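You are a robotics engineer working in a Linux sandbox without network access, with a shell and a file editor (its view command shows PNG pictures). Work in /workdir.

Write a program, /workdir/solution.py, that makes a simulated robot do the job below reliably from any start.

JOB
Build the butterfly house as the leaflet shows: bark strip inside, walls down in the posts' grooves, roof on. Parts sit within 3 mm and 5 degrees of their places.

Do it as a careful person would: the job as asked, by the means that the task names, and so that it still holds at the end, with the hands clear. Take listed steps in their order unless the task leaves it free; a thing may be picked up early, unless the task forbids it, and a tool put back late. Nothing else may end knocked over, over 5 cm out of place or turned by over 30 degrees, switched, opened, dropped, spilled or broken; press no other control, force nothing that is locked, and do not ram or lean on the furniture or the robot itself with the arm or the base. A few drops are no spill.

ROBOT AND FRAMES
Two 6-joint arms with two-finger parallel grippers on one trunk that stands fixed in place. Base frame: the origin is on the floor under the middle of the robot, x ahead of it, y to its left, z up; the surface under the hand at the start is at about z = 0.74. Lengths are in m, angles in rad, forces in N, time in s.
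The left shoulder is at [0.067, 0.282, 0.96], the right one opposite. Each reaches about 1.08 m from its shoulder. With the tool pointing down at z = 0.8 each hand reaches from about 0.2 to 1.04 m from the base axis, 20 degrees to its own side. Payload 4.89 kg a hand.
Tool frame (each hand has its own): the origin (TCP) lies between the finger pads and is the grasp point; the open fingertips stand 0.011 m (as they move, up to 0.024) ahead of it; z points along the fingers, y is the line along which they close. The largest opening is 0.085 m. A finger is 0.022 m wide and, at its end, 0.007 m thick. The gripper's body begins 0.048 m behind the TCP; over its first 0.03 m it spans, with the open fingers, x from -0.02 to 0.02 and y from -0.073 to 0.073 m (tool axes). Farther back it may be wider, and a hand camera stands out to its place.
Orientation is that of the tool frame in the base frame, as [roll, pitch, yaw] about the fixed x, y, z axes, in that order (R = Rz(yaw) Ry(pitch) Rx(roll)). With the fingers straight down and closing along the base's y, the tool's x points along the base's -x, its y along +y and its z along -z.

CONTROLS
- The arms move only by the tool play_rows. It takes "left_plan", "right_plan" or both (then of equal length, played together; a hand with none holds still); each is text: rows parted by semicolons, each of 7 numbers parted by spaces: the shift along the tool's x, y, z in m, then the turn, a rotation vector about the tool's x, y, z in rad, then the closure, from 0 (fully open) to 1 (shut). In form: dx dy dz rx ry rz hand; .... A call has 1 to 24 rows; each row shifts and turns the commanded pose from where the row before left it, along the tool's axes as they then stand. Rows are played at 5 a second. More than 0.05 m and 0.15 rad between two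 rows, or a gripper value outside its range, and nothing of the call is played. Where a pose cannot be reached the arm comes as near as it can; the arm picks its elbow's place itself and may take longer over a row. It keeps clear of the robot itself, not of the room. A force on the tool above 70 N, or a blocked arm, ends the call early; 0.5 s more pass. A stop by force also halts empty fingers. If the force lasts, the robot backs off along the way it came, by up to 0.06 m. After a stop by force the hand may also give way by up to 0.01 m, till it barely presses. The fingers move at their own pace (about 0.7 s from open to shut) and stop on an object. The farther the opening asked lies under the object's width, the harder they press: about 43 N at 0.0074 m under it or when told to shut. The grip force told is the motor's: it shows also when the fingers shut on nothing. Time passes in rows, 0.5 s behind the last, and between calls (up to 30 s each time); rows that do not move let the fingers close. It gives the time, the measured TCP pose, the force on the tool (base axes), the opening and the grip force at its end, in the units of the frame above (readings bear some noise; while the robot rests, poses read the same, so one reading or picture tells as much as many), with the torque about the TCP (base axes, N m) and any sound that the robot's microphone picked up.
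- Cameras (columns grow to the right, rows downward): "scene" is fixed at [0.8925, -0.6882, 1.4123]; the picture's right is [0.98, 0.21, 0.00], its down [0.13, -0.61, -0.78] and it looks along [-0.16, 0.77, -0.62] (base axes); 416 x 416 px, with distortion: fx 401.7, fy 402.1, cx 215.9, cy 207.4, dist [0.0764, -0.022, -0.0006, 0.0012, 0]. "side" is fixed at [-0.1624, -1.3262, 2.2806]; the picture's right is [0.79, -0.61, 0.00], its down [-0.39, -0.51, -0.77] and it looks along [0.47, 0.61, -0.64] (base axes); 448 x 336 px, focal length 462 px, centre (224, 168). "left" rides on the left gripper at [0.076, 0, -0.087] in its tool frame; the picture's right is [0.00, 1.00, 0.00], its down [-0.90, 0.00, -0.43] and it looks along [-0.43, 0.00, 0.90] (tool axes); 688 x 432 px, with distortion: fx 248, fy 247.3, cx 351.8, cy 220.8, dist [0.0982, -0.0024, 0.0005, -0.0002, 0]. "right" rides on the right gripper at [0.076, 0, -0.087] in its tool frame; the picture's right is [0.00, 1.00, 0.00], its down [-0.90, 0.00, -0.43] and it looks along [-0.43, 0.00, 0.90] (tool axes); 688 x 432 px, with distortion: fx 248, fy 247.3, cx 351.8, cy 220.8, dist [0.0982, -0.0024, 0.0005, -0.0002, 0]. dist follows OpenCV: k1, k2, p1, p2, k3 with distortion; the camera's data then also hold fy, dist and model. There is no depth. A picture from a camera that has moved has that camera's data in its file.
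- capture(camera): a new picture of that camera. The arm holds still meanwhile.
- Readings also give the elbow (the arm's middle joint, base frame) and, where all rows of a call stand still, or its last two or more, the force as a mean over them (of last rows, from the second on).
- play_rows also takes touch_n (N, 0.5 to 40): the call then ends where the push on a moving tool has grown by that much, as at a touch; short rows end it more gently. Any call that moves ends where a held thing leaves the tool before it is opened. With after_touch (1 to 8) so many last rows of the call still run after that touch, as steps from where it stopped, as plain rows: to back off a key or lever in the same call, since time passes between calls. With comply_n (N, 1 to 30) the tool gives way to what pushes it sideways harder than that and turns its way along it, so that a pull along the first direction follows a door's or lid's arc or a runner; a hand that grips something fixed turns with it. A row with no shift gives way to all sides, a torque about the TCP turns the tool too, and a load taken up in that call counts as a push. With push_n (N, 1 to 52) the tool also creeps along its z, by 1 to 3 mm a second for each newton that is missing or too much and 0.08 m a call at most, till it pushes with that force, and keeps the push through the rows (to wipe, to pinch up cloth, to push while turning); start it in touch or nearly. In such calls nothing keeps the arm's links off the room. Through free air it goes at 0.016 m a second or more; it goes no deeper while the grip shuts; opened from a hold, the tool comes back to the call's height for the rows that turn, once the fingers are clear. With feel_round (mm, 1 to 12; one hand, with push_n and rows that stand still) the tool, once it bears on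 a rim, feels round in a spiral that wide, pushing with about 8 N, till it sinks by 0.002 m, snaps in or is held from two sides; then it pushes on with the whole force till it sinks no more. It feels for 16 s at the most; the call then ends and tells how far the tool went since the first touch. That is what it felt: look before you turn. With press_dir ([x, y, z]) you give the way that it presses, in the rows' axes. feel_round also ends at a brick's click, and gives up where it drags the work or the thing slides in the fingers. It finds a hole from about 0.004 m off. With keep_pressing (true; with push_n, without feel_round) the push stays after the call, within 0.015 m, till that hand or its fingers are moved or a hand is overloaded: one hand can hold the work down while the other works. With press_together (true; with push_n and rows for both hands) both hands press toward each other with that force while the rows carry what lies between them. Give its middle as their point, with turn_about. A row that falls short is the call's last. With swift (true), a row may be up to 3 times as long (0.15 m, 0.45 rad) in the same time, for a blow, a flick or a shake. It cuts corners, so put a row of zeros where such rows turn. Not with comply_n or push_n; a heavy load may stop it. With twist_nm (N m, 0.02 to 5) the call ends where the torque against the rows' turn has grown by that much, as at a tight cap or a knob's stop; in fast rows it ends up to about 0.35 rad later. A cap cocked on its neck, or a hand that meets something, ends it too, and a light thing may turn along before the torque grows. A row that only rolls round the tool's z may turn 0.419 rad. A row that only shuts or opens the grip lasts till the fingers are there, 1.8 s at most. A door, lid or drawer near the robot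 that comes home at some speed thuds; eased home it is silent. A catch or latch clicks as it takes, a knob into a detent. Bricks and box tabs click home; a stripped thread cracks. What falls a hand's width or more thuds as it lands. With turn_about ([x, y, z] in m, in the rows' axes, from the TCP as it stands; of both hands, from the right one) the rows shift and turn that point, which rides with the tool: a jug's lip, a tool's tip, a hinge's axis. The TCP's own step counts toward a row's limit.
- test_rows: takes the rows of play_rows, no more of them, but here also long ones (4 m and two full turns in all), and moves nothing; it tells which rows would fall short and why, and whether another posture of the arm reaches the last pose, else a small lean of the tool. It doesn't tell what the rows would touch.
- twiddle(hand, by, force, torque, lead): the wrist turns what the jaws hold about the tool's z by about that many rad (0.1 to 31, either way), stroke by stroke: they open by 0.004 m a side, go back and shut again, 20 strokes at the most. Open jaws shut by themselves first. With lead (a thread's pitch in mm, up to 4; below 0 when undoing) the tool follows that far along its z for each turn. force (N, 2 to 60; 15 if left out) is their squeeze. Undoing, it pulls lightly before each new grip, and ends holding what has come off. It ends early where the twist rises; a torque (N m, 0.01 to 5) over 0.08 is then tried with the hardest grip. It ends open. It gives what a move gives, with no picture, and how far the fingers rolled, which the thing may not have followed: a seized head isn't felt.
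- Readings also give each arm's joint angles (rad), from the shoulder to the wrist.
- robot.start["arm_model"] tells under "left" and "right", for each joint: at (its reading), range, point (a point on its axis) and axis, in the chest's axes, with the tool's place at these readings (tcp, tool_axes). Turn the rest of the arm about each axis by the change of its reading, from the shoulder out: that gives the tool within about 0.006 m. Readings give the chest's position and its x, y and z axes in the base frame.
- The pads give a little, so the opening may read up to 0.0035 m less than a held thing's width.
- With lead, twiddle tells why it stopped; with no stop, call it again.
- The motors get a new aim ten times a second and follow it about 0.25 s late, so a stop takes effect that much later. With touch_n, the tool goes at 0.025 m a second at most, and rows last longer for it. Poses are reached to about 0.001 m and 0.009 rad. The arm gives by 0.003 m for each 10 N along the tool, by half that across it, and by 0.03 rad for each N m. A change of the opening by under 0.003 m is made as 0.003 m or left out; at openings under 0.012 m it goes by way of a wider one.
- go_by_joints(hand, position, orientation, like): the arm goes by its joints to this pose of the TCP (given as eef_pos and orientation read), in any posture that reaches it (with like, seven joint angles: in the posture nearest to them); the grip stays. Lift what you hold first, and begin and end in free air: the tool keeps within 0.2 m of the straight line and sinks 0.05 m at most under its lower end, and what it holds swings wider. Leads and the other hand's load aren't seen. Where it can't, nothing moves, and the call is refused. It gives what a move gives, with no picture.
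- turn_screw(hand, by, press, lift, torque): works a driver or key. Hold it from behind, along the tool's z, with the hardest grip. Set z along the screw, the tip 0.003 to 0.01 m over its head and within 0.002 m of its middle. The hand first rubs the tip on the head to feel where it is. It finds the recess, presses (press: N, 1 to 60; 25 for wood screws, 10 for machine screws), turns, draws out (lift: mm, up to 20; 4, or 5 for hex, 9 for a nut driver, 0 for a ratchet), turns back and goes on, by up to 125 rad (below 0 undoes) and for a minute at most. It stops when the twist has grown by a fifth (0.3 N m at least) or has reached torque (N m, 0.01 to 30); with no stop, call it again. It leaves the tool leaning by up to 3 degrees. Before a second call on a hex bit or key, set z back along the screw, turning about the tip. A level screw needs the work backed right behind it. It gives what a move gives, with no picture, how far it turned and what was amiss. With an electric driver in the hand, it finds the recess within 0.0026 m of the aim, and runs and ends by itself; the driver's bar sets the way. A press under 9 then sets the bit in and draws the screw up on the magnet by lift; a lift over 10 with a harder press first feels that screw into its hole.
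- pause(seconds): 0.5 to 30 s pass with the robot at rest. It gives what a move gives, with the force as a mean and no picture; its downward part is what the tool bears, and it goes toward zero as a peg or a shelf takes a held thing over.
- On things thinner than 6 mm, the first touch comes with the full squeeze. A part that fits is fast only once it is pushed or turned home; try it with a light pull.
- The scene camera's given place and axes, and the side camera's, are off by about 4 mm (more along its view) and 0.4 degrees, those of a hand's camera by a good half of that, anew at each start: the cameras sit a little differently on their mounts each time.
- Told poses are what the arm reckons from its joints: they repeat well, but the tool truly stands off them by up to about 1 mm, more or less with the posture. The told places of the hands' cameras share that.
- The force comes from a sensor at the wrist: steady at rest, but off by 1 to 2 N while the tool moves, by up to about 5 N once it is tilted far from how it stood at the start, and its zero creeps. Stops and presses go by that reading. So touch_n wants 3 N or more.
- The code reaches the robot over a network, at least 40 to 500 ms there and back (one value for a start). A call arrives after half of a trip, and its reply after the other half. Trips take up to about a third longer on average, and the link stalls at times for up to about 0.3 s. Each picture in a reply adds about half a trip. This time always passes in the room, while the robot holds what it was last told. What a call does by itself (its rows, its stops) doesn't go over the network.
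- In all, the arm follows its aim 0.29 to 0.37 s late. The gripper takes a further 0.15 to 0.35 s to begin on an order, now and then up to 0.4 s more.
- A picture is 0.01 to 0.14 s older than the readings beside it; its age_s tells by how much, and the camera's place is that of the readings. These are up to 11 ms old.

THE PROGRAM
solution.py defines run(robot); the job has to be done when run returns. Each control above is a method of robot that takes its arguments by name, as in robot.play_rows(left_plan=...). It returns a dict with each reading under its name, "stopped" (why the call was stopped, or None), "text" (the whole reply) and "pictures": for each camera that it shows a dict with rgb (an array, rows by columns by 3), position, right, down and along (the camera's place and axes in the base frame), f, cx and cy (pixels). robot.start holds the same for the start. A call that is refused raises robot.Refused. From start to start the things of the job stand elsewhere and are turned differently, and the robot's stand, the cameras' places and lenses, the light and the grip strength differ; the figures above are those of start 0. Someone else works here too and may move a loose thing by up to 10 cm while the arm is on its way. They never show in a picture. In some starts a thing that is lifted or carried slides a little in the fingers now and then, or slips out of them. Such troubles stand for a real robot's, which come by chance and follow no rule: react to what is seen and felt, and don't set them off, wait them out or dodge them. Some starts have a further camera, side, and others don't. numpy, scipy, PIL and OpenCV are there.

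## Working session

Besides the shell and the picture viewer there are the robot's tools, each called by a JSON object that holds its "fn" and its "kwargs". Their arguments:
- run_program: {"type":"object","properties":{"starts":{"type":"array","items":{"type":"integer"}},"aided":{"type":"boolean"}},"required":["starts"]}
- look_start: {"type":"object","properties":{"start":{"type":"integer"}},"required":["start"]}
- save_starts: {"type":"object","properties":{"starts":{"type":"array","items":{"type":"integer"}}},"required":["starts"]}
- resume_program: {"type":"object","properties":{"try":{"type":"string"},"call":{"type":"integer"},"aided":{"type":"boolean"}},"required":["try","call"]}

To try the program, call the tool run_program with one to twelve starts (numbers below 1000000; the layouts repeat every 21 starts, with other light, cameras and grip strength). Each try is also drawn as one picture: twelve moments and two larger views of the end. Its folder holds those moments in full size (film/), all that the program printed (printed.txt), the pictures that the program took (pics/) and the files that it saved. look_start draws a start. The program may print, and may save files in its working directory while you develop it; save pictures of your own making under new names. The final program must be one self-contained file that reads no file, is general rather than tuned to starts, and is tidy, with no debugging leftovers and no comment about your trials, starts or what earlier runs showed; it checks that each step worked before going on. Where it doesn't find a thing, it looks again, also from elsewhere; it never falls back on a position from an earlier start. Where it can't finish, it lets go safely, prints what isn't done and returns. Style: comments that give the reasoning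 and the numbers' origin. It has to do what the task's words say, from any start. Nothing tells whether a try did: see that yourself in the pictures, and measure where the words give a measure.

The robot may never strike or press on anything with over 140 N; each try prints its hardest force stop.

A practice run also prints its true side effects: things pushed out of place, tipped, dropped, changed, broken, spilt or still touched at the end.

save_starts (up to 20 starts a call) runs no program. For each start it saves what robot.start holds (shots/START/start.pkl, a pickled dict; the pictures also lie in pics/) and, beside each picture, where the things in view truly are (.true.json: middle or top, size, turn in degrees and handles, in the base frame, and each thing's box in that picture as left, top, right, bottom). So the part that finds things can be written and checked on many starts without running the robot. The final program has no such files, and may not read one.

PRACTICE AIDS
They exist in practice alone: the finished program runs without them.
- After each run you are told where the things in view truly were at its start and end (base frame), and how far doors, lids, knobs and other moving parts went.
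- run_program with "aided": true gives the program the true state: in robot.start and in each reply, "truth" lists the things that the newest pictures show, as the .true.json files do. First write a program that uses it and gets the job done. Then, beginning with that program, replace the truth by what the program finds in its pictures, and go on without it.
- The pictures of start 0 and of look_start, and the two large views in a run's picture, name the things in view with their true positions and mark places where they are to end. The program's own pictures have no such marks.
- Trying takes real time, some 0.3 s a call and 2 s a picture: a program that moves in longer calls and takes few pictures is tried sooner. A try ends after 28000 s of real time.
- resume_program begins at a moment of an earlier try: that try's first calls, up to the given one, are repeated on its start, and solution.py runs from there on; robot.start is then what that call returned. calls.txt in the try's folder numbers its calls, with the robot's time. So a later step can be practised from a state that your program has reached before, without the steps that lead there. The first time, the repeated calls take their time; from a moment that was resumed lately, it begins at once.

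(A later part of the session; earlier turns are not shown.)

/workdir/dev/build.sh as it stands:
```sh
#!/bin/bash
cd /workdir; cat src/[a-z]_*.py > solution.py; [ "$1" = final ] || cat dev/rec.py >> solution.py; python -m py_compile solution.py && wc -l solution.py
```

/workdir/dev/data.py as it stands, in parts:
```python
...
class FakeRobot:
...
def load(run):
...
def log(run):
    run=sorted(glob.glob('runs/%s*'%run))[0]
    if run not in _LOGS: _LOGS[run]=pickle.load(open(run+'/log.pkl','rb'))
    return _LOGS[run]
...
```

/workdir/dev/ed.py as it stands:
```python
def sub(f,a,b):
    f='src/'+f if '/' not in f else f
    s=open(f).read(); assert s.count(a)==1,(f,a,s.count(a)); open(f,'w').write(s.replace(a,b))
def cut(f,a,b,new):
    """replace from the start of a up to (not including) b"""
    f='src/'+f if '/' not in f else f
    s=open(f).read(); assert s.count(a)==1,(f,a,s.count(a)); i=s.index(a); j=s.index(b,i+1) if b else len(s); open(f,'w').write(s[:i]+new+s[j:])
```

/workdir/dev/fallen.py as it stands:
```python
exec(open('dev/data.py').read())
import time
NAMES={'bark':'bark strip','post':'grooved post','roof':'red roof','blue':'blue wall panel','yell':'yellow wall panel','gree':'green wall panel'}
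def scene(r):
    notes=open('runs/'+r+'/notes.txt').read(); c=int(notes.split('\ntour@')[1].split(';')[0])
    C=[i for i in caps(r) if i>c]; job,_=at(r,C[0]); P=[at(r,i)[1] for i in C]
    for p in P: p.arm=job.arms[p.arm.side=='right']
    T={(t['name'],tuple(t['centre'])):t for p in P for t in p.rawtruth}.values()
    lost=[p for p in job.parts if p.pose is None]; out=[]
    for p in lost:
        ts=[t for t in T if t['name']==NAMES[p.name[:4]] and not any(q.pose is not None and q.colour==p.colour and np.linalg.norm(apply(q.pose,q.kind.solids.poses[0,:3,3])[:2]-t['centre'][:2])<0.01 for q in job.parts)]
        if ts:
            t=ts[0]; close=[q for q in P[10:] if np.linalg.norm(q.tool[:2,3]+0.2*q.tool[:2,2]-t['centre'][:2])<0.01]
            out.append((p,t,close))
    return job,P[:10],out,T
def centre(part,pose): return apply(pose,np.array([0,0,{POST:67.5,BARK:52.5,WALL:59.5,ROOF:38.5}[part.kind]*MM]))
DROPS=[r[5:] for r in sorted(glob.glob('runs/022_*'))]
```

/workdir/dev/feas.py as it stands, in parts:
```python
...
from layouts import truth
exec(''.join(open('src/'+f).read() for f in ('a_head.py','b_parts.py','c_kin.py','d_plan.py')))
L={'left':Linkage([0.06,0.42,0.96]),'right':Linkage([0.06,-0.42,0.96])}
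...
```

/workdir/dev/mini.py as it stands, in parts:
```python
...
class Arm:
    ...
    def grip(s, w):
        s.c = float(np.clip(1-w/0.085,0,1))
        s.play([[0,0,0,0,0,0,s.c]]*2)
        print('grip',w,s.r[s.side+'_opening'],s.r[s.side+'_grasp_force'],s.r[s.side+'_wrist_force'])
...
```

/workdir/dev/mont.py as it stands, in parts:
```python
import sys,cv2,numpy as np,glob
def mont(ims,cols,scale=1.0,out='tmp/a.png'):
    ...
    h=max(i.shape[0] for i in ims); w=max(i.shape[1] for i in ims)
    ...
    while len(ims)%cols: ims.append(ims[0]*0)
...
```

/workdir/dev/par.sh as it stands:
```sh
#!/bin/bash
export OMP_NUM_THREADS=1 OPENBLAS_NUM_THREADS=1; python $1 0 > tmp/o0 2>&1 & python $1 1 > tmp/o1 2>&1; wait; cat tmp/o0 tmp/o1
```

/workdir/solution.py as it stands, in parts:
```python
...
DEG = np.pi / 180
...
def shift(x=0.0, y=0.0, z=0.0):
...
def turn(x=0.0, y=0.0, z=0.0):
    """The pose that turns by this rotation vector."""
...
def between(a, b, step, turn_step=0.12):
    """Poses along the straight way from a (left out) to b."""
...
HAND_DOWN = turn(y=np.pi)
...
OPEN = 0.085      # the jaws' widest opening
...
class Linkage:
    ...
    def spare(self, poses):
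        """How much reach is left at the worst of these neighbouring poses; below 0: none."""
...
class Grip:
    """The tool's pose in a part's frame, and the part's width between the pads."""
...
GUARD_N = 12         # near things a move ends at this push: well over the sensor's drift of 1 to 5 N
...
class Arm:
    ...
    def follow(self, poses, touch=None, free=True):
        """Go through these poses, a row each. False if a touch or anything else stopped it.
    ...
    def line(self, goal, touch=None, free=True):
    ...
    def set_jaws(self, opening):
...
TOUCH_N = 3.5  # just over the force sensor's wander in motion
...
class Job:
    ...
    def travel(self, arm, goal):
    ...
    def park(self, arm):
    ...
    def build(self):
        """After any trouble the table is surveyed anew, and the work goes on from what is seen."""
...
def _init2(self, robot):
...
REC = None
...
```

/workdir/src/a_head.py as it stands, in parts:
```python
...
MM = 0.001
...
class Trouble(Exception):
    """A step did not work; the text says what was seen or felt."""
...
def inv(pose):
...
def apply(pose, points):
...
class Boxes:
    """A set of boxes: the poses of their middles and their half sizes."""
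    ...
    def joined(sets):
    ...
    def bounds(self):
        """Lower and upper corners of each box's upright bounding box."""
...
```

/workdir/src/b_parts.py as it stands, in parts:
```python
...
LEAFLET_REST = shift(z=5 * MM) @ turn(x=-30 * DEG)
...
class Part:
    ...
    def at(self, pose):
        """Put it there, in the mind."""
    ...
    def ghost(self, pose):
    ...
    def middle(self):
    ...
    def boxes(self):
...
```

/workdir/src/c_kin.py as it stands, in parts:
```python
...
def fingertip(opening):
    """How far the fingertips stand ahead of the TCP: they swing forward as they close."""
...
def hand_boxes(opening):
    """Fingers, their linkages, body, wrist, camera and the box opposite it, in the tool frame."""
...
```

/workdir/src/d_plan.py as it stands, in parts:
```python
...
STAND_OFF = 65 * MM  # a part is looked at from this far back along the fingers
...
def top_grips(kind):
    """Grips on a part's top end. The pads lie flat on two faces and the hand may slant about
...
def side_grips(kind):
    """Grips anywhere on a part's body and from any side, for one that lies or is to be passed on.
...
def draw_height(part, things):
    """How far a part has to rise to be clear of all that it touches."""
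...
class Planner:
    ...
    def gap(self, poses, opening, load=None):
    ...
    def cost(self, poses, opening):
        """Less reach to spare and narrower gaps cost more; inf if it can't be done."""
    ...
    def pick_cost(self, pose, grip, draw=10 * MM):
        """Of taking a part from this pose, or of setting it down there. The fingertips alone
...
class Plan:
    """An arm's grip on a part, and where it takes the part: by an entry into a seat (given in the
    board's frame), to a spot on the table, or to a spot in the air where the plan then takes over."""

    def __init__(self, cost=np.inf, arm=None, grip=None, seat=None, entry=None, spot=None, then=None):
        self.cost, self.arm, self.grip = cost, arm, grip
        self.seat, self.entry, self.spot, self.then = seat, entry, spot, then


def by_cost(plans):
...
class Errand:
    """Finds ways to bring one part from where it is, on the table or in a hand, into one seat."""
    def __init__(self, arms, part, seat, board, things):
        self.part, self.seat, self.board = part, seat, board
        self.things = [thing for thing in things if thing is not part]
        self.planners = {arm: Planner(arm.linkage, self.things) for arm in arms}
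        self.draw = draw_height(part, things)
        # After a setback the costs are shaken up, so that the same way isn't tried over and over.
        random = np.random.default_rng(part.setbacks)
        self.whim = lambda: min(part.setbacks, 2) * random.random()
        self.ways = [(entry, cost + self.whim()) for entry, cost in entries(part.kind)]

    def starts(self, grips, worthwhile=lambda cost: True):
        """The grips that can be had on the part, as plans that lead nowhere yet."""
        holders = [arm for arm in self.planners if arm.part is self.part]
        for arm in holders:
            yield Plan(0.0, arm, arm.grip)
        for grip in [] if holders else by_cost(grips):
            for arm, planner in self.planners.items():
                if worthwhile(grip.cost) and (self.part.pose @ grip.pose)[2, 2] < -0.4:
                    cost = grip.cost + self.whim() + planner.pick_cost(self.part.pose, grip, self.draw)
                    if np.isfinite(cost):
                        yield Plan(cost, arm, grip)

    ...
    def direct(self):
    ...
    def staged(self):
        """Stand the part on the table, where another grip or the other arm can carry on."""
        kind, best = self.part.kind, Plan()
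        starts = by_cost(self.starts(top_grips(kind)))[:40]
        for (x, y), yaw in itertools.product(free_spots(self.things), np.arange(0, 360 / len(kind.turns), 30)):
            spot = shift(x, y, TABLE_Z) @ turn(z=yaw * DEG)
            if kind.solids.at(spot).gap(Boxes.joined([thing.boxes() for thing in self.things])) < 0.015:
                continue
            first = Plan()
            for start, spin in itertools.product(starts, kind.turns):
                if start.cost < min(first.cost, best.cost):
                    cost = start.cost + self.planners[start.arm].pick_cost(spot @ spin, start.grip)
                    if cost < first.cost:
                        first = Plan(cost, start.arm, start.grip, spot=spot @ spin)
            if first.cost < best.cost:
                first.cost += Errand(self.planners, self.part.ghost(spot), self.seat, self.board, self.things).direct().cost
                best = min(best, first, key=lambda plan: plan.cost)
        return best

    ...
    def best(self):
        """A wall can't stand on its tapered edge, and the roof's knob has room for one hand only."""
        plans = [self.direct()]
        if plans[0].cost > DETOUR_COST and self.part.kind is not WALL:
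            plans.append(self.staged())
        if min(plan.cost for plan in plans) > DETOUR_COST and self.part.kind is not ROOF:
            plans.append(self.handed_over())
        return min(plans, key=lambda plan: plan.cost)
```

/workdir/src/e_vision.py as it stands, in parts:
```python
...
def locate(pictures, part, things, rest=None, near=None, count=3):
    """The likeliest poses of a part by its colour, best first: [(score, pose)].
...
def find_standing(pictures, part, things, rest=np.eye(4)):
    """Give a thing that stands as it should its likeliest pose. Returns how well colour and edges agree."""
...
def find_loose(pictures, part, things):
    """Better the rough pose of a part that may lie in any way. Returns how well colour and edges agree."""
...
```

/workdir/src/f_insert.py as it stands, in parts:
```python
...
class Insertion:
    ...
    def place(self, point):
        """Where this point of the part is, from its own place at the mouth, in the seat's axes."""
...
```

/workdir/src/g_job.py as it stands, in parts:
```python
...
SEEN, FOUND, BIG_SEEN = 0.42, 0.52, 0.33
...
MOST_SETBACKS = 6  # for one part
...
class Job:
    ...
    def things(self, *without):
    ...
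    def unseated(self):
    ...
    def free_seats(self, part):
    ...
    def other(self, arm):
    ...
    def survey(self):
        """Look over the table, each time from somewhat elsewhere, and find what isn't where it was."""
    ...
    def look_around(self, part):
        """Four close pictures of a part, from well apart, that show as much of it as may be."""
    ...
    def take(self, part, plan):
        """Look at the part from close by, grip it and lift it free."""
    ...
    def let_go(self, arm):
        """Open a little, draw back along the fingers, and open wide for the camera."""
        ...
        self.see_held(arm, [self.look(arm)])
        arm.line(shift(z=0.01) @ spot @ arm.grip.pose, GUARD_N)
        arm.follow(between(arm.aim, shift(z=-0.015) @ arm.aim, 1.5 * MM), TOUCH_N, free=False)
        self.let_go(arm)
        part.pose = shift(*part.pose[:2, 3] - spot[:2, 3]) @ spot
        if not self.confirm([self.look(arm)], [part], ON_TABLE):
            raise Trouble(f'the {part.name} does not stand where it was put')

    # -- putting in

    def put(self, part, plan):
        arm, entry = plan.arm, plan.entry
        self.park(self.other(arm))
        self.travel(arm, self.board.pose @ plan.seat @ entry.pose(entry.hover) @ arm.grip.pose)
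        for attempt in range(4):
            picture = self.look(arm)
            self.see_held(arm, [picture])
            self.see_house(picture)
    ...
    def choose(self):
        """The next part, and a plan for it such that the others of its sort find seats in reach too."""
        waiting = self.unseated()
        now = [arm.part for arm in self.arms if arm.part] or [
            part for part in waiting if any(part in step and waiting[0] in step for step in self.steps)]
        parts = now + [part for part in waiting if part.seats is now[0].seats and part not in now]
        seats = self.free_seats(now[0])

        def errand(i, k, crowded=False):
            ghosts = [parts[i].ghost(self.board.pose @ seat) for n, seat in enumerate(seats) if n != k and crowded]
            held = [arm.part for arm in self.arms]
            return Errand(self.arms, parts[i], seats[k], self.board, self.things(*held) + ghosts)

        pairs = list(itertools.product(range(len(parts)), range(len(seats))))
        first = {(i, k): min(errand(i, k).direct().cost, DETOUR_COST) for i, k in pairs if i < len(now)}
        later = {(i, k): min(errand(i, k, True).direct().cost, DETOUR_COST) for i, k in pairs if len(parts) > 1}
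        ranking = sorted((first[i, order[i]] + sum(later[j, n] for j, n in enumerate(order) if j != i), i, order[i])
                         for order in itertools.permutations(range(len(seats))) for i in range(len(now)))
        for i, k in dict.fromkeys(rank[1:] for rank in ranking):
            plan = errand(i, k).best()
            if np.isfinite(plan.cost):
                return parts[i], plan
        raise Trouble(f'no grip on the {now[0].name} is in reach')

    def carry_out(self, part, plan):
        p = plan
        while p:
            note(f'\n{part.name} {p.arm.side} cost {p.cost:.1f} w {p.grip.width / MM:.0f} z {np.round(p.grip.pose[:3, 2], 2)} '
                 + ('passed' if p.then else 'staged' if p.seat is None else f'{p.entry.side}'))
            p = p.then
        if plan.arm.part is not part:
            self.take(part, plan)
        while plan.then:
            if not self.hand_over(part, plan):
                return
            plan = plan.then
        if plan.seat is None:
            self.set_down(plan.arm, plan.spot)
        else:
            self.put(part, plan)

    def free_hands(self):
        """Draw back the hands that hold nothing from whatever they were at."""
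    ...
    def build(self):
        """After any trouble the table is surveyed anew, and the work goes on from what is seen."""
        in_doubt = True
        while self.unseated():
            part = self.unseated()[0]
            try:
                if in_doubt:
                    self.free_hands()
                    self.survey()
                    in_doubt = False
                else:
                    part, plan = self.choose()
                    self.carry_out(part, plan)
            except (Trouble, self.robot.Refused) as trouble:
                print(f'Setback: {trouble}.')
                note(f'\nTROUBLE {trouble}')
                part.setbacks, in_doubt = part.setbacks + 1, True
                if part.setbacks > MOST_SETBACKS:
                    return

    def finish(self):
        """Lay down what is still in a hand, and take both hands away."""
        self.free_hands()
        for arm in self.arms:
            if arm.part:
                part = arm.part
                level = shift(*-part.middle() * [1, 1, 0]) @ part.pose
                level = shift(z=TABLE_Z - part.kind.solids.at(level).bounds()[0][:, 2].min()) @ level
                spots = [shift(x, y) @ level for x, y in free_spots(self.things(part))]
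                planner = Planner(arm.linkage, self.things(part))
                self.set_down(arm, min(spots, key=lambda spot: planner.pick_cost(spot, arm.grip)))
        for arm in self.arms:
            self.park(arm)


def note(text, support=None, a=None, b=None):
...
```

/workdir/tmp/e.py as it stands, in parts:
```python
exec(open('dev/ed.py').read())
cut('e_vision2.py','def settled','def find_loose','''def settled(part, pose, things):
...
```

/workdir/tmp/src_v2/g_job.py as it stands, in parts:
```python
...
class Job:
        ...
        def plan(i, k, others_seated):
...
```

```bash
cd /workdir; cat > tmp/t2.py <<'EOF'
import sys,time
exec(open('dev/fallen.py').read())
NOTE=lambda t:None
out=[]
for r in DROPS[int(sys.argv[1])::2]:
    try: job,tour,lost,T=scene(r)
    except Exception as e: print(r,e); continue
    find_standing(tour,job.leaflet,job.things(),LEAFLET_REST)
    for part,t,close in lost:
        if t['centre'][2]<0.7: continue
        for _,pose in locate(tour,part,job.things(),count=2):
            m=part.at(pose).middle(); near=sorted(tour,key=lambda p:np.linalg.norm(p.told[:3,3]-m))[:3]
            s=find_loose(close+near,part,job.things())
            if s>0.52: break
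        print(r,part.name,'%.2f'%s,np.round((centre(part,part.pose)-t['centre'])*1000,1),np.round(part.middle(),3),part.pose[:3,2],flush=True)
        if s<0.52: part.pose=None
    out.append((r,{t.name:(t.place,t.base and t.base.name) for t in [job.board, job.post_holder, job.wall_holder, job.leaflet, *job.parts]},[p.name for p,_,_ in lost if p.pose is not None]))
pickle.dump(out,open('tmp/fallen%s.pkl'%sys.argv[1],'wb'))
EOF
dev/par.sh tmp/t2.py
```

```text
022_start0 bark strip 0.64 [-0.4 -0.6  1.1] [ 0.85 -0.01  0.75] [ 0.35  0.94 -0.02]
022_start0 post 1 0.63 [ 1.3  1.1 -0.2] [0.91 0.35 0.83] [-0.01 -0.    1.  ]
022_start0 blue wall 0.79 [-0.2 -0.4  0.7] [ 0.94 -0.27  0.81] [ 0.01  0.   -1.  ]
022_start0 green wall 1 0.77 [-0.1  0.4  0.5] [ 0.81 -0.34  0.8 ] [-0.16 -0.94 -0.31]
022_start11 bark strip 0.69 [-0.4  2.2  0.6] [ 0.94 -0.03  0.75] [-0.99  0.17  0.01]
022_start11 post 2 0.74 [0.9 0.  0.4] [1.   0.15 0.76] [ 0.73 -0.65 -0.18]
022_start11 blue wall 0.75 [0.4 2.2 0.4] [ 0.91 -0.63  0.78] [ 0.11 -0.99 -0.01]
022_start11 green wall 1 0.79 [-0.6  1.8  0.7] [ 0.79 -0.24  0.76] [ 0.99  0.14 -0.  ]
022_start11 roof 0.84 [-0.4  1.7  3.5] [ 0.77 -0.1   0.76] [-0.08  0.02  1.  ]
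022_start13 bark strip 0.67 [0.4 0.1 0.1] [0.86 0.31 0.75] [ 0.36 -0.93  0.01]
022_start13 post 2 0.72 [0.  0.4 1.4] [0.81 0.18 0.75] [ 0.15 -0.99 -0.  ]
022_start13 blue wall 0.81 [-0.6  0.5  1. ] [ 0.7  -0.11  0.78] [-0.99  0.1  -0.  ]
022_start13 yellow wall 0.76 [-0.3  0.3  0.8] [ 0.73 -0.    0.76] [-0.46  0.89  0.01]
022_start13 roof 0.83 [ 0.2 -0.5  3.2] [0.69 0.3  0.76] [0. 0. 1.]
022_start2 bark strip 0.60 [-1.5  0.   0.6] [ 0.89 -0.14  0.75] [-0.34 -0.94  0.02]
022_start2 post 3 0.75 [-0.7  0.5  0.5] [0.83 0.08 0.75] [-0.73 -0.68 -0.  ]
022_start2 blue wall 0.82 [-0.4 -0.1  0.7] [ 0.87 -0.45  0.81] [ 0.07 -0.93  0.35]
022_start2 yellow wall 0.75 [-1.1  0.7  0.9] [ 0.72 -0.28  0.77] [-0.73  0.62 -0.29]
022_start5 bark strip 0.79 [ 0.7 -0.7  0.2] [1.05 0.23 0.76] [ 0.55 -0.84 -0.  ]
022_start5 post 2 0.75 [ 0.4 -1.5  0.4] [0.85 0.16 0.75] [-0.8 -0.6 -0. ]
022_start5 green wall 1 0.77 [-0.6 -0.6  0.9] [ 0.69 -0.4   0.74] [-0.13 -0.99 -0.  ]
022_start5 yellow wall 0.74 [-1.1 -0.5  0.6] [ 0.72 -0.23  0.76] [-0.37 -0.92 -0.1 ]
022_start10 bark strip 0.71 [-0.3  1.5 -1.7] [ 0.73 -0.03  0.8 ] [-0.    0.01  1.  ]
022_start10 post 4 0.71 [ 0.3 -0.7  0.7] [0.85 0.15 0.75] [ 0.08  1.   -0.  ]
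022_start10 green wall 1 0.74 [ 0.1 -0.2 -0.1] [ 0.85 -0.57  0.8 ] [-0. -0.  1.]
022_start10 yellow wall 0.71 [ 0.1 -0.2  0.2] [ 0.83 -0.41  0.77] [ 0.03 -1.    0.01]
022_start12 bark strip 0.74 [-0.8  0.3  1.3] [1.06 0.22 0.75] [ 0.63  0.78 -0.01]
022_start12 post 4 0.77 [-1.   0.5  0.9] [1.   0.03 0.75] [0.43 0.9  0.  ]
022_start12 blue wall 0.81 [ 0.2 -1.1  1. ] [ 0.79 -0.19  0.77] [ 0.34 -0.88  0.34]
022_start12 yellow wall 0.76 [ 0.4 -0.8  1.3] [ 0.87 -0.11  0.76] [ 0.96 -0.29  0.01]
022_start12 roof 0.82 [-0.6 -0.3  1.1] [0.81 0.15 0.76] [-0. -0.  1.]
022_start14 bark strip 0.66 [ 0.2 -0.7 -0.3] [0.75 0.07 0.75] [ 0.99 -0.11  0.01]
022_start14 post 4 0.60 [-0.1 -0.2  1.3] [1.08 0.11 0.75] [-0.15 -0.99 -0.  ]
022_start14 green wall 1 0.74 [-0.2 -0.4  0.5] [ 0.87 -0.01  0.76] [-0.14  0.99  0.  ]
022_start14 yellow wall 0.63 [-0.3 -0.8  1.1] [ 0.76 -0.18  0.77] [-0.93 -0.25 -0.26]
022_start14 roof 0.83 [ 0.7  0.1 -0.4] [0.78 0.35 0.75] [-0.  0.  1.]
022_start19 bark strip 0.41 [488.7 441.   40.8] [1.24 0.56 0.78] [ 0.18  0.9  -0.39]
022_start19 post 4 0.80 [ 0.2 -0.7  0.8] [ 0.84 -0.07  0.75] [ 0.12 -0.99 -0.  ]
022_start19 blue wall 0.83 [-0.6 -0.7  0.9] [ 0.91 -0.31  0.76] [ 0.97 -0.05 -0.22]
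022_start19 roof 0.82 [-0.1 -1.  -0.6] [0.76 0.17 0.75] [-0.01 -0.    1.  ]
022_start3 bark strip 0.74 [ 1.  -3.9 -2.8] [0.93 0.04 0.8 ] [-0.  0.  1.]
022_start3 post 3 0.74 [-0.6 -0.1  0.7] [0.85 0.01 0.75] [-0.39 -0.92 -0.  ]
022_start3 blue wall 0.63 [ 2.4 -0.4  2.4] [ 0.92 -0.39  0.81] [ 0.05 -0.08 -1.  ]
022_start3 yellow wall 0.80 [-0.5 -1.6  0.4] [ 0.66 -0.14  0.78] [-0.88 -0.48  0.  ]
022_start3 roof 0.84 [-0.2 -0.8  0.9] [0.75 0.13 0.76] [0.01 0.08 1.  ]
022_start9 bark strip 0.69 [-1.2  0.4  0.6] [0.66 0.01 0.8 ] [-0.  0.  1.]
022_start9 post 4 0.62 [ 0.1 -0.5  0.5] [ 0.91 -0.03  0.75] [ 0.09 -1.    0.  ]
022_start9 blue wall 0.77 [-0.3  0.2  0.8] [ 0.95 -0.1   0.78] [-0.2  -0.98  0.  ]
022_start9 green wall 1 0.71 [-0.9 -0.7  1.8] [ 0.78 -0.28  0.74] [-0.95  0.32  0.01]
```

```bash
cd /workdir; cat > tmp/t3.py <<'EOF'
import sys,time
exec(open('dev/fallen.py').read())
NOTE=lambda t:None
for r,poses,names in pickle.load(open('tmp/fallen%s.pkl'%sys.argv[1],'rb')):
    job=Job(FakeRobot(log(r)[0][2])); ALL={t.name:t for t in [job.board,job.post_holder,job.wall_holder,job.leaflet,*job.parts]}
    for name in names:
        for k,(p,b) in poses.items(): ALL[k].place,ALL[k].base=p,ALL.get(b)
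        for n in names:
            if n!=name: ALL[n].pose=None
        part=ALL[name]
        # the house as it would be at this step
        for step in job.steps:
            if part in step: break
            for q in step:
                if q.base is not job.board: q.place=job.free_seats(q)[0]; q.base=job.board
        if part is job.bark:
            for q in job.posts:
                if q.base is job.board: q.pose=None
        t=time.time(); plan=Plan()
        for seat in job.free_seats(part):
            e=Errand(job.arms,part,seat,job.board,job.things()); plan=e.best()
            if np.isfinite(plan.cost): break
        s=''; p=plan
        while p and p.arm: s+=' %s w%.0f c%.1f %s'%(p.arm.side[0],p.grip.width/MM,p.grip.cost,'>' if p.then else 'stage' if p.seat is None else 'put'); p=p.then
        if not plan.arm: s='starts %d'%len(list(e.starts([*top_grips(part.kind),*side_grips(part.kind)])))
        print(r[9:],name,np.round(part.middle(),2),part.pose[:3,2],'%.1f'%plan.cost,s,'%.0fs'%(time.time()-t),flush=True)
EOF
dev/par.sh tmp/t3.py
```

```text
0 bark strip [ 0.85 -0.01  0.75] [ 0.35  0.94 -0.02] 4.4  r w40 c0.9 > l w12 c0.0 put 1s
0 post 1 [0.91 0.35 0.83] [-0.01 -0.    1.  ] 0.1  l w24 c0.1 put 0s
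0 blue wall [ 0.93 -0.27  0.81] [ 0.01  0.   -1.  ] 4.2  r w6 c1.2 > l w6 c0.0 put 1s
0 green wall 1 [ 0.8  -0.34  0.8 ] [-0.16 -0.94 -0.31] 1.6  r w6 c1.0 put 0s
11 bark strip [ 0.94 -0.03  0.75] [-0.99  0.17  0.01] inf starts 0 1s
11 post 2 [1.   0.15 0.76] [ 0.73 -0.65 -0.18] inf starts 0 2s
11 blue wall [ 0.91 -0.63  0.78] [ 0.11 -0.99 -0.01] 8.1  r w6 c0.3 > l w6 c0.8 > r w6 c0.7 put 1s
11 green wall 1 [ 0.79 -0.24  0.76] [ 0.99  0.14 -0.  ] inf starts 0 1s
11 roof [ 0.77 -0.1   0.76] [-0.08  0.02  1.  ] 0.0  r w24 c0.0 put 0s
13 bark strip [0.86 0.31 0.75] [ 0.36 -0.93  0.01] inf starts 0 1s
13 post 2 [0.81 0.18 0.75] [ 0.15 -0.99 -0.  ] 3.5  l w24 c0.5 > r w24 c0.0 put 1s
13 blue wall [ 0.7  -0.11  0.78] [-0.99  0.1  -0.  ] 0.6  l w6 c0.4 put 0s
13 yellow wall [ 0.73 -0.    0.76] [-0.46  0.89  0.01] 6.5  r w79 c2.4 > l w6 c0.4 put 1s
13 roof [0.69 0.3  0.76] [0. 0. 1.] 0.0  l w24 c0.0 put 0s
2 bark strip [ 0.89 -0.14  0.75] [-0.34 -0.94  0.02] inf starts 0 1s
2 post 3 [0.83 0.08 0.75] [-0.73 -0.68 -0.  ] 3.4  l w24 c0.4 > r w24 c0.0 put 1s
2 blue wall [ 0.87 -0.45  0.81] [ 0.07 -0.93  0.35] 0.3  r w6 c0.2 put 0s
2 yellow wall [ 0.72 -0.28  0.77] [-0.73  0.62 -0.29] 4.4  r w79 c1.4 > l w6 c0.0 put 1s
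5 bark strip [1.05 0.23 0.76] [ 0.55 -0.84 -0.  ] 5.5  l w12 c1.2 > r w12 c0.0 put 1s
5 post 2 [0.85 0.16 0.75] [-0.8 -0.6 -0. ] 3.5  l w24 c0.4 > r w24 c0.0 put 1s
5 green wall 1 [ 0.69 -0.4   0.74] [-0.13 -0.99 -0.  ] 5.4  r w79 c1.4 > l w6 c0.0 put 0s
5 yellow wall [ 0.72 -0.23  0.76] [-0.37 -0.92 -0.1 ] 4.8  l w79 c1.4 > r w6 c0.0 put 1s
10 bark strip [ 0.73 -0.03  0.8 ] [-0.    0.01  1.  ] 0.0  r w12 c0.0 put 0s
10 post 4 [0.85 0.15 0.75] [ 0.08  1.   -0.  ] inf starts 0 2s
10 green wall 1 [ 0.85 -0.57  0.8 ] [-0. -0.  1.] 6.4  r w79 c6.0 put 0s
10 yellow wall [ 0.83 -0.41  0.77] [ 0.03 -1.    0.01] 5.1  r w79 c1.4 > l w6 c0.2 put 0s
12 bark strip [1.06 0.22 0.75] [ 0.63  0.78 -0.01] inf starts 0 0s
12 post 4 [1.   0.03 0.75] [0.43 0.9  0.  ] inf starts 0 1s
12 blue wall [ 0.79 -0.19  0.77] [ 0.34 -0.88  0.34] 5.3  r w79 c1.7 > l w6 c0.1 put 0s
12 yellow wall [ 0.87 -0.11  0.76] [ 0.96 -0.29  0.01] inf starts 0 0s
12 roof [0.81 0.15 0.76] [-0. -0.  1.] 0.0  l w24 c0.0 put 0s
14 bark strip [0.75 0.07 0.75] [ 0.99 -0.11  0.01] 4.2  l w40 c0.7 > r w12 c0.0 put 1s
14 post 4 [1.08 0.11 0.75] [-0.15 -0.99 -0.  ] inf starts 0 1s
14 green wall 1 [ 0.87 -0.01  0.76] [-0.14  0.99  0.  ] inf starts 0 1s
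14 yellow wall [ 0.76 -0.18  0.77] [-0.93 -0.25 -0.26] 4.5  l w79 c1.4 > r w6 c0.0 put 0s
14 roof [0.78 0.35 0.75] [-0.  0.  1.] 0.0  l w24 c0.0 put 0s
19 post 4 [ 0.84 -0.07  0.75] [ 0.12 -0.99 -0.  ] 4.0  r w24 c0.9 > l w24 c0.0 put 1s
19 blue wall [ 0.91 -0.31  0.76] [ 0.97 -0.05 -0.22] 5.9  r w79 c2.1 > l w6 c0.0 put 0s
19 roof [0.76 0.17 0.75] [-0.01 -0.    1.  ] 0.0  l w24 c0.0 put 0s
3 bark strip [0.92 0.04 0.8 ] [-0.  0.  1.] 0.1  r w12 c0.1 put 0s
3 post 3 [0.85 0.01 0.75] [-0.39 -0.92 -0.  ] 4.5  l w24 c1.2 > r w24 c0.0 put 1s
3 blue wall [ 0.92 -0.39  0.81] [ 0.05 -0.08 -1.  ] 4.3  r w6 c1.2 > l w6 c0.1 put 1s
3 yellow wall [ 0.66 -0.14  0.78] [-0.88 -0.48  0.  ] 0.1  l w6 c0.1 put 0s
3 roof [0.75 0.13 0.76] [0.01 0.08 1.  ] 0.0  l w24 c0.0 put 0s
9 bark strip [0.66 0.01 0.8 ] [-0.  0.  1.] 0.0  l w12 c0.0 put 0s
9 post 4 [ 0.91 -0.03  0.75] [ 0.09 -1.    0.  ] 6.6  l w24 c2.9 > r w24 c0.1 put 1s
9 blue wall [ 0.95 -0.1   0.78] [-0.2  -0.98  0.  ] 5.1  r w6 c1.2 > l w6 c0.4 put 1s
9 green wall 1 [ 0.78 -0.28  0.74] [-0.95  0.32  0.01] 5.8  r w79 c1.4 > l w6 c0.4 put 1s
```

```bash
cd /workdir; cat > dev/cases.py <<'EOF'
exec(open('dev/fallen.py').read())
NOTE=lambda t:None
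def cases():
    for r,poses,names in pickle.load(open('tmp/fallen0.pkl','rb'))+pickle.load(open('tmp/fallen1.pkl','rb')):
        for name in names:
            job=Job(FakeRobot(log(r)[0][2])); ALL={t.name:t for t in [job.board,job.post_holder,job.wall_holder,job.leaflet,*job.parts]}
            for k,(p,b) in poses.items(): ALL[k].place,ALL[k].base=p,ALL.get(b)
            for n in names:
                if n!=name: ALL[n].pose=None
            part=ALL[name]
            for step in job.steps:
                if part in step: break
                for q in step:
                    if q.base is not job.board: q.place=job.free_seats(q)[0]; q.base=job.board
            if part is job.bark:
                for q in job.posts:
                    if q.base is job.board: q.pose=None
            yield r[9:],job,part
BGR=dict(white=(255,255,255),tan=(120,170,200),orange=(60,130,230),brown=(30,50,90),red=(40,40,200),yellow=(40,220,240),green=(60,170,60),blue=(220,120,50))
def top(job,part,extra=(),R=0.25,px=380):
    im=np.full((px,px,3),130,np.uint8); c=part.middle()
    f=lambda p:np.c_[px/2-(p[:,1]-c[1])*px/2/R,px/2-(p[:,0]-c[0])*px/2/R]
    items=[(t.boxes(),BGR[t.colour] if t is not job.leaflet else (200,200,200),t is part) for t in job.things()]+[(b,None,False) for b in extra]
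    S=np.array(list(itertools.product((-1,1),repeat=3)))
    for B,col,hi in sorted(items,key=lambda i:(i[1] is None,i[0].bounds()[1][:,2].max() if i[1]!=(200,200,200) else 0)):
        for P,h in zip(B.poses,B.halves):
            H=cv2.convexHull(f(apply(P,S*h)).astype(np.int32))
            if col: cv2.fillConvexPoly(im,H,col)
            cv2.polylines(im,[H],True,(255,0,255) if hi or not col else (0,0,0),2 if hi else 1)
    return im
EOF
cat > tmp/t4.py <<'EOF'
exec(open('dev/cases.py').read())
ims=[]
for r,job,part in cases():
    e=Errand(job.arms,part,job.free_seats(part)[0],job.board,job.things())
    if not any(e.starts([*top_grips(part.kind),*side_grips(part.kind)])):
        im=top(job,part,R=0.2,px=300); cv2.putText(im,'%s %s %s'%(r,part.name[:6],np.round(part.middle(),2)),(3,14),0,0.45,(0,255,255),1); ims.append(im)
ims+=[ims[0]*0]*(-len(ims)%5)
cv2.imwrite('tmp/m.png',np.vstack([np.hstack(ims[i:i+5]) for i in range(0,len(ims),5)]))
EOF
python tmp/t4.py
```

```text
(no output)
```

View /workdir/tmp/m.png

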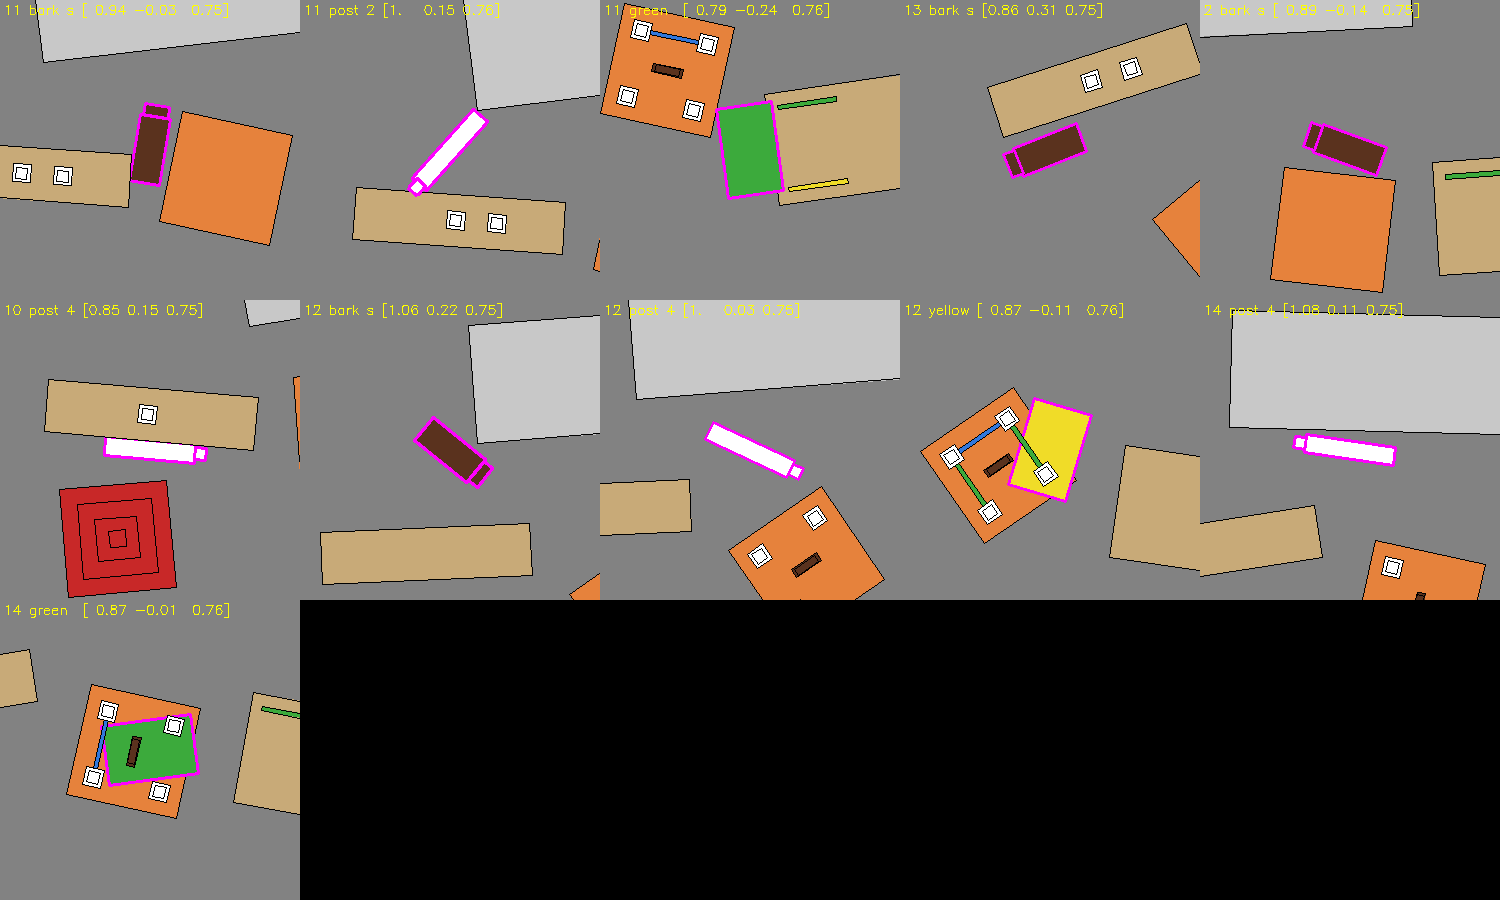

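```bash
cd /workdir; tail -3 runs/022_start12/calls.txt; cat > dev/resume.py <<'EOF'
"""usage: python dev/resume.py RUN CALL body.py [poses-from-fallen]: builds solution.py that restores the job state and runs body(job)."""
import sys,base64,subprocess
exec(open('dev/data.py').read())
run,call,body=sys.argv[1],int(sys.argv[2]),sys.argv[3]
job,_=at(run,call,after=True)
poses={t.name:(t.place,t.base and t.base.name) for t in [job.board,job.post_holder,job.wall_holder,job.leaflet,*job.parts]}
if len(sys.argv)>4: poses=[p for r,p,n in pickle.load(open('tmp/fallen0.pkl','rb'))+pickle.load(open('tmp/fallen1.pkl','rb')) if r==run][0]
L=log(run); last=next(L[i][2] for i in range(min(call,len(L)-1),-1,-1) if 'left_eef_pos' in L[i][2])
start={k:v for k,v in {**L[0][2],**last}.items() if k not in('pictures','truth','state','text')}
arms={a.side:(a.mount,a.part and a.part.name,a.grip and (a.grip.pose,a.grip.width,0,a.grip.on_top)) for a in job.arms}
blob=base64.b64encode(pickle.dumps((start,poses,arms))).decode()
subprocess.run('dev/build.sh',shell=True)
open('solution.py','a').write('''
import base64 as _b
_START,_POSES,_ARMS=_pickle.loads(_b.b64decode(%r))
def _init3(self, robot):
    robot.start={**_START,**robot.start}; robot.log[0]=('start',{},robot.start); _init2(self, robot)
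    ALL=self.ALL={t.name:t for t in [self.board,self.post_holder,self.wall_holder,self.leaflet,*self.parts]}
    for k,(p,b) in _POSES.items(): ALL[k].place,ALL[k].base=p,ALL.get(b)
    for a in self.arms:
        a.mount,held,g=_ARMS[a.side]; a.part=ALL.get(held); a.grip=g and Grip(*g)
        if a.part: a.order=0
        elif a.opening>0.08: a.order=OPEN
    self.calibrated=True; self.tours=1
Job.__init__=_init3
'''%blob+open(body).read())
EOF
cat > tmp/b1.py <<'EOF'
def _build(self):
    def truth(arm, name):
        r = REC.capture(camera=arm.side)
        return [(t['centre'], t['yaw'], t['tilt']) for t in r['truth'] if name in t['name'] and t['tilt'] > 30]
    for part, key, way in ((self.bark, 'bark', (-0.07, 0.0)), (self.ALL['post 4'], 'post', (-0.03, 0.05))):
        arm = self.arms[0]; self.park(self.arms[1])
        point = part.middle(); point[2] = part.kind.solids.at(part.pose).bounds()[1][0, 2]
        for slant in range(0, 60, 5):
            tool = turn(y=-slant * DEG) @ HAND_DOWN
            low = apply(tool, np.array([[11, 0, 24], [-11, 0, 24]]) * MM); low = low[low[:, 2].argmin()] if slant else low.mean(0)
            tool = shift(*point - low) @ tool
            if arm.linkage.spare(shift(z=0.02) @ tool) > 0.005: break
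        self.travel(arm, tool @ shift(z=-0.07))
        print(part.name, slant, truth(arm, key))
        arm.set_jaws(0)
        arm.line(shift(z=0.006) @ tool, GUARD_N)
        f0 = arm.force
        print(arm.follow(between(arm.aim, shift(z=-0.012) @ arm.aim, 1.5 * MM), TOUCH_N, free=False), arm.pose[:3, 3] - tool[:3, 3], arm.force - f0)
        arm.line(shift(z=-0.001) @ arm.aim, free=False); print(arm.force - f0)
        for k in range(2):
            print(arm.follow(between(arm.aim, shift(*np.array(way) / 2) @ arm.aim, 5 * MM), 15, free=False), arm.force - f0)
        arm.line(shift(z=0.02) @ arm.aim); arm.line(arm.aim @ shift(z=-0.05)); arm.set_jaws(OPEN)
        print(truth(arm, key))
Job.build = _build
Job.finish = lambda self: None
EOF
python - <<'EOF'
exec(open('dev/data.py').read()); print(len(log('022_start12')))
EOF
```

```text
180 505.7 s capture
181 510.4 s play_rows
182 510.6 s capture
183
```

```bash
cd /workdir; python dev/resume.py 022_start12 182 tmp/b1.py fallen
```

```text
1838 solution.py
```

{"fn": "resume_program", "kwargs": {"try": "022_start12", "call": 181, "aided": true}}

```text
start 12: the program ran to its end; ended at 572 s after 27 calls; force stops 0; side effects: none; picture: runs/023_start12/film.png
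truly, at the start (base frame, m): cedar floor board middle [0.858, -0.047, 0.75], turned -56.0 degrees; grooved post middle [0.919, 0.366, 0.822], turned 92.0 degrees; grooved post middle [0.922, 0.312, 0.822], turned -178.0 degrees; grooved post middle [0.924, 0.257, 0.822], turned 92.0 degrees; grooved post middle [0.926, 0.202, 0.822], turned 2.0 degrees; bark strip middle [1.016, 0.196, 0.792], turned 10.0 degrees; yellow wall panel middle [0.741, -0.247, 0.807], turned -98.0 degrees; green wall panel middle [0.723, -0.366, 0.807], turned -98.0 degrees; green wall panel middle [0.85, -0.263, 0.807], turned -98.0 degrees; blue wall panel middle [0.832, -0.382, 0.807], turned -98.0 degrees; red roof middle [0.744, 0.231, 0.778], turned -40.0 degrees; wall holder middle [0.786, -0.315, 0.755], turned -98.0 degrees
truly, at the end (base frame, m): cedar floor board middle [0.873, -0.035, 0.75], turned -67.0 degrees; grooved post middle [0.932, -0.059, 0.812], turned 113.0 degrees; grooved post middle [0.813, -0.012, 0.812], turned -67.0 degrees; grooved post middle [0.896, 0.024, 0.812], turned -157.0 degrees; grooved post middle [1.002, 0.025, 0.752], turned -25.0 degrees; bark strip middle [1.011, 0.216, 0.746], turned -46.0 degrees; yellow wall panel middle [0.879, -0.106, 0.763], turned 62.0 degrees; green wall panel middle [0.723, -0.366, 0.807], turned -98.0 degrees; green wall panel middle [0.851, -0.264, 0.807], turned -98.0 degrees; blue wall panel middle [0.785, -0.186, 0.768], turned 17.0 degrees; red roof middle [0.813, 0.147, 0.778], turned -77.0 degrees; post holder middle [0.925, 0.252, 0.755], turned -87.0 degrees; leaflet middle [1.183, -0.019, 0.873], turned -86.0 degrees; wall holder middle [0.786, -0.315, 0.755], turned -98.0 degrees
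bark strip 35 [([1.059, 0.214, 0.746], -39.0, 90)]
False [-0.00012034 -0.00011843 -0.00214001] [ 0.6 -0.2  0.8]
[ 1.4 -0.2  2.2]
True [2.7 0.  2.6]
True [ 2.9 -0.1  2.3]
[([1.011, 0.216, 0.746], -46.0, 90)]
post 4 35 [([1.002, 0.025, 0.752], -25.0, 90)]
False [-0.00898082  0.00058106  0.02271153] [-0.4  0.5  0.6]
[-0.5  0.5  1.7]
True [ 0.4 -0.2 -0.3]
True [ 0.5 -0.6  0.1]
[([1.002, 0.025, 0.752], -25.0, 90)]
Not done, still to go in: bark strip, post 4, blue wall, green wall 1, green wall 2, yellow wall, roof.
calls 28 pictures 4 cpu 0
```

```bash
cd /workdir; python - <<'EOF'
exec(open('dev/ed.py').read())
sub('d_plan.py','''    board's frame), to a spot on the table, or to a spot in the air where the plan then takes over."""

    def __init__(self, cost=np.inf, arm=None, grip=None, seat=None, entry=None, spot=None, then=None):
        self.cost, self.arm, self.grip = cost, arm, grip
        self.seat, self.entry, self.spot, self.then = seat, entry, spot, then
''','''    board's frame), to a spot on the table, or to a spot in the air where the plan then takes over.
    With a drag, the shut fingers only press on the part and move by that much."""

    def __init__(self, cost=np.inf, arm=None, grip=None, seat=None, entry=None, spot=None, then=None, drag=None):
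        self.cost, self.arm, self.grip = cost, arm, grip
        self.seat, self.entry, self.spot, self.then, self.drag = seat, entry, spot, then, drag
''')
sub('d_plan.py','''        self.draw = draw_height(part, things)
''','''        self.boxes = Boxes.joined([thing.boxes() for thing in self.things])
        self.draw = draw_height(part, things)
''')
sub('d_plan.py',"gap(Boxes.joined([thing.boxes() for thing in self.things])) < 0.015","gap(self.boxes) < 0.015")
sub('d_plan.py','''                first.cost += Errand(self.planners, self.part.ghost(spot), self.seat, self.board, self.things).direct().cost
''','''                first.cost += self.from_spot(spot).direct().cost
''')
sub('d_plan.py','''    def starts(self, grips,''','''    def from_spot(self, spot):
        return Errand(self.planners, self.part.ghost(spot), self.seat, self.board, self.things)

    def starts(self, grips,''')
sub('d_plan.py','''        return min(plans, key=lambda plan: plan.cost)

''','''        return min(plans, key=lambda plan: plan.cost)

    def slides(self, contact):
        """Where the part gets to when this point of it is drawn along: (cost, the way, its pose).

        It turns like a trailer if the point is off its middle. A free and near place is cheap.
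        """
        kind = self.part.kind
        least = min(self.part.boxes().gap(self.boxes), 3 * MM) - 1 * MM
        for heading in np.arange(0, 360, 20) * DEG:
            step, pose = 0.01 * np.array([np.cos(heading), np.sin(heading), 0]), self.part.pose
            for n in range(15):
                here = contact + n * step
                lever = (here - (pose @ kind.body)[:3, 3]) * [1, 1, 0]
                swing = np.cross(lever, step)[2] / (lever @ lever + 0.56 * kind.half @ kind.half)
                pose = shift(*here + step) @ turn(z=swing) @ shift(*-here) @ pose
                gap, (x, y, _) = kind.solids.at(pose).gap(self.boxes, 0.04), (pose @ kind.body)[:3, 3]
                if gap < least:
                    break
                astray = max(0, x - 0.88, 0.72 - x) + max(0, abs(y) - 0.45)
                if n % 2:
                    yield 10 * astray - gap / 0.04 + 0.02 * n + 0.3 * self.whim(), (n + 1) * step, pose

    def presses(self, contact):
        """Plans that set the lower edge of the shut fingertips on this point."""
        for (arm, planner), heading, slant, roll in itertools.product(
                self.planners.items(), range(0, 360, 30), range(5, 56, 10), (1, -1)):
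            tool = (shift(*contact) @ turn(z=heading * DEG) @ turn(y=-slant * DEG) @ turn(z=(1 - roll) * 90 * DEG)
                    @ HAND_DOWN @ shift(-roll * 11 * MM, 0, -fingertip(0)))
            grip = Grip(inv(self.part.pose) @ tool, 0.0, slant / 60)
            yield Plan(grip.cost + planner.pick_cost(self.part.pose, grip), arm, grip)

    def dragged(self):
        """Draw a lying part that no grip gets at to where one does, or at least to a better place."""
        body, half = self.part.pose @ self.part.kind.body, self.part.kind.half
        up = np.abs(body[2, :3]).argmax()
        along = np.argmax(half * (np.arange(3) != up))
        options = []
        for end in (0, 0.7, -0.7):
            contact = body[:3, 3] + np.sign(body[2, up]) * half[up] * body[:3, up] + end * half[along] * body[:3, along]
            presses = by_cost(self.presses(contact))
            options += [(cost + 0.3 * abs(end), way, spot, presses) for cost, way, spot in self.slides(contact) if presses]
        plans, sides = [], list(side_grips(self.part.kind))
        for _, way, spot, presses in sorted(options, key=lambda option: option[0]):
            for press in presses:
                tool = self.part.pose @ press.grip.pose
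                planner, end = self.planners[press.arm], shift(*way) @ tool
                if planner.cost(between(tool, end, 0.015), 0) + planner.pick_cost(end, Grip(np.eye(4), 0)) < np.inf:
                    plans.append(Plan(press.cost, press.arm, press.grip, spot=spot, drag=way))
                    if any(self.from_spot(spot).starts(sides)):
                        return plans[-1]
                    break
            if len(plans) > 20:
                break
        return plans[0] if plans else Plan()

''')
sub('g_job.py','''        now = [arm.part for arm in self.arms if arm.part] or [
            part for part in waiting if any(part in step and waiting[0] in step for step in self.steps)]
''','''        step = [part for step in self.steps for part in step if waiting[0] in step and part in waiting]
        now = [part for part in step if part.base is None] or step  # first what is in a hand or astray
''')
sub('g_job.py','''                return parts[i], plan
        raise Trouble(f'no grip on the {now[0].name} is in reach')
''','''                return parts[i], plan
        plan = Plan() if any(arm.part for arm in self.arms) or now[0] is self.roof else errand(0, 0).dragged()
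        if np.isinf(plan.cost):
            raise Trouble(f'no grip on the {now[0].name} is in reach')
        return now[0], plan
''')
sub('g_job.py','''        if plan.arm.part is not part:
            self.take(part, plan)
''','''        if plan.drag is not None:
            return self.drag(part, plan)
        if plan.arm.part is not part:
            self.take(part, plan)
''')
sub('g_job.py',"+ ('passed' if p.then","+ ('drag %s' % np.round(p.drag, 2) if p.drag is not None else 'passed' if p.then")
sub('g_job.py','''    # -- putting in
''','''    def drag(self, part, plan):
        """Press lightly on a lying part and draw it along; the pads grip better than the table does."""
        arm, tool = plan.arm, part.pose @ plan.grip.pose
        self.park(self.other(arm))
        self.travel(arm, tool @ shift(z=-STAND_OFF))
        arm.set_jaws(0)
        part.setbacks += 1
        if arm.line(shift(z=6 * MM) @ tool, GUARD_N):
            arm.follow(between(arm.aim, shift(z=-5 * MM) @ tool, 1.5 * MM), TOUCH_N, free=False)
            pressed = shift(z=-1.5 * MM) @ arm.aim  # the arm gives, so this is about 4 N
            arm.follow(between(pressed, shift(*plan.drag) @ pressed, 5 * MM), GUARD_N, free=False)
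        arm.line(shift(z=0.01) @ arm.aim)
        self.let_go(arm)
        if find_loose(self.look_around(part.at(plan.spot)), part, self.things()) < FOUND:
            raise Trouble(f'the {part.name} is not where it was drawn to')

    # -- putting in
''')
cut('g_job.py','''        in_doubt = True
        while self.unseated():''','    def finish(','''        in_doubt = True
        while self.unseated() and max(part.setbacks for part in self.unseated()) <= MOST_SETBACKS:
            part = self.unseated()[0]
            try:
                if in_doubt:
                    self.free_hands()
                    self.survey()
                    in_doubt = False
                else:
                    part, plan = self.choose()
                    self.carry_out(part, plan)
            except (Trouble, self.robot.Refused) as trouble:
                print(f'Setback: {trouble}.')
                note(f'\\nTROUBLE {trouble}')
                part.setbacks, in_doubt = part.setbacks + 1, True

''')
EOF
cat > tmp/t4.py <<'EOF'
exec(open('dev/cases.py').read())
ims=[]
for r,job,part in cases():
    e=Errand(job.arms,part,job.free_seats(part)[0],job.board,job.things())
    if not any(e.starts([*top_grips(part.kind),*side_grips(part.kind)])):
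        t=time.time(); p=e.dragged(); ex=[]
        if p.arm:
            ex=[part.ghost(p.spot).boxes(),hand_boxes(0).at(part.pose@p.grip.pose)]
            print(r,part.name,p.arm.side,p.drag,(part.pose@p.grip.pose)[:3,2],e.from_spot(p.spot).best().cost,'%.0fs'%(time.time()-t))
        else: print(r,part.name,'none')
        im=top(job,part,ex,R=0.2,px=300); cv2.putText(im,'%s %s %s'%(r,part.name[:6],np.round(part.middle(),2)),(3,14),0,0.45,(0,255,255),1); ims.append(im)
ims=ims[:10]
cv2.imwrite('tmp/m.png',np.vstack([np.hstack(ims[i:i+5]) for i in range(0,len(ims),5)]))
EOF
python tmp/t4.py
```

```text
11 bark strip right [0.06 0.02 0.  ] [ 0.71 -0.   -0.71] 9.190262780072278 3s
11 post 2 left [0.02 0.12 0.  ] [ 0.35 -0.61 -0.71] 5.611851832866121 1s
11 green wall 1 right [-0.09  0.08  0.  ] [-0.   -0.09 -1.  ] inf 7s
13 bark strip left [-0.04  0.01  0.  ] [-0.04  0.08 -1.  ] 4.222487038545509 1s
2 bark strip right [ 0.04 -0.01  0.  ] [ 0.09 -0.   -1.  ] 4.982454984669168 1s
10 post 4 left [-0.07 -0.12  0.  ] [ 0.71  0.   -0.71] 3.5039378831264925 6s
12 bark strip left [-0.01  0.08  0.  ] [ 0.57 -0.   -0.82] 7.247780590007295 1s
12 post 4 left [-0.1  0.   0. ] [ 0.41 -0.71 -0.57] 8.565283804796604 3s
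12 yellow wall right [ 0.   -0.02  0.  ] [ 0.    0.57 -0.82] 6.3605105604526475 1s
14 post 4 left [-0.05  0.09  0.  ] [ 0.71 -0.41 -0.57] 6.751913766520431 3s
14 green wall 1 none
```

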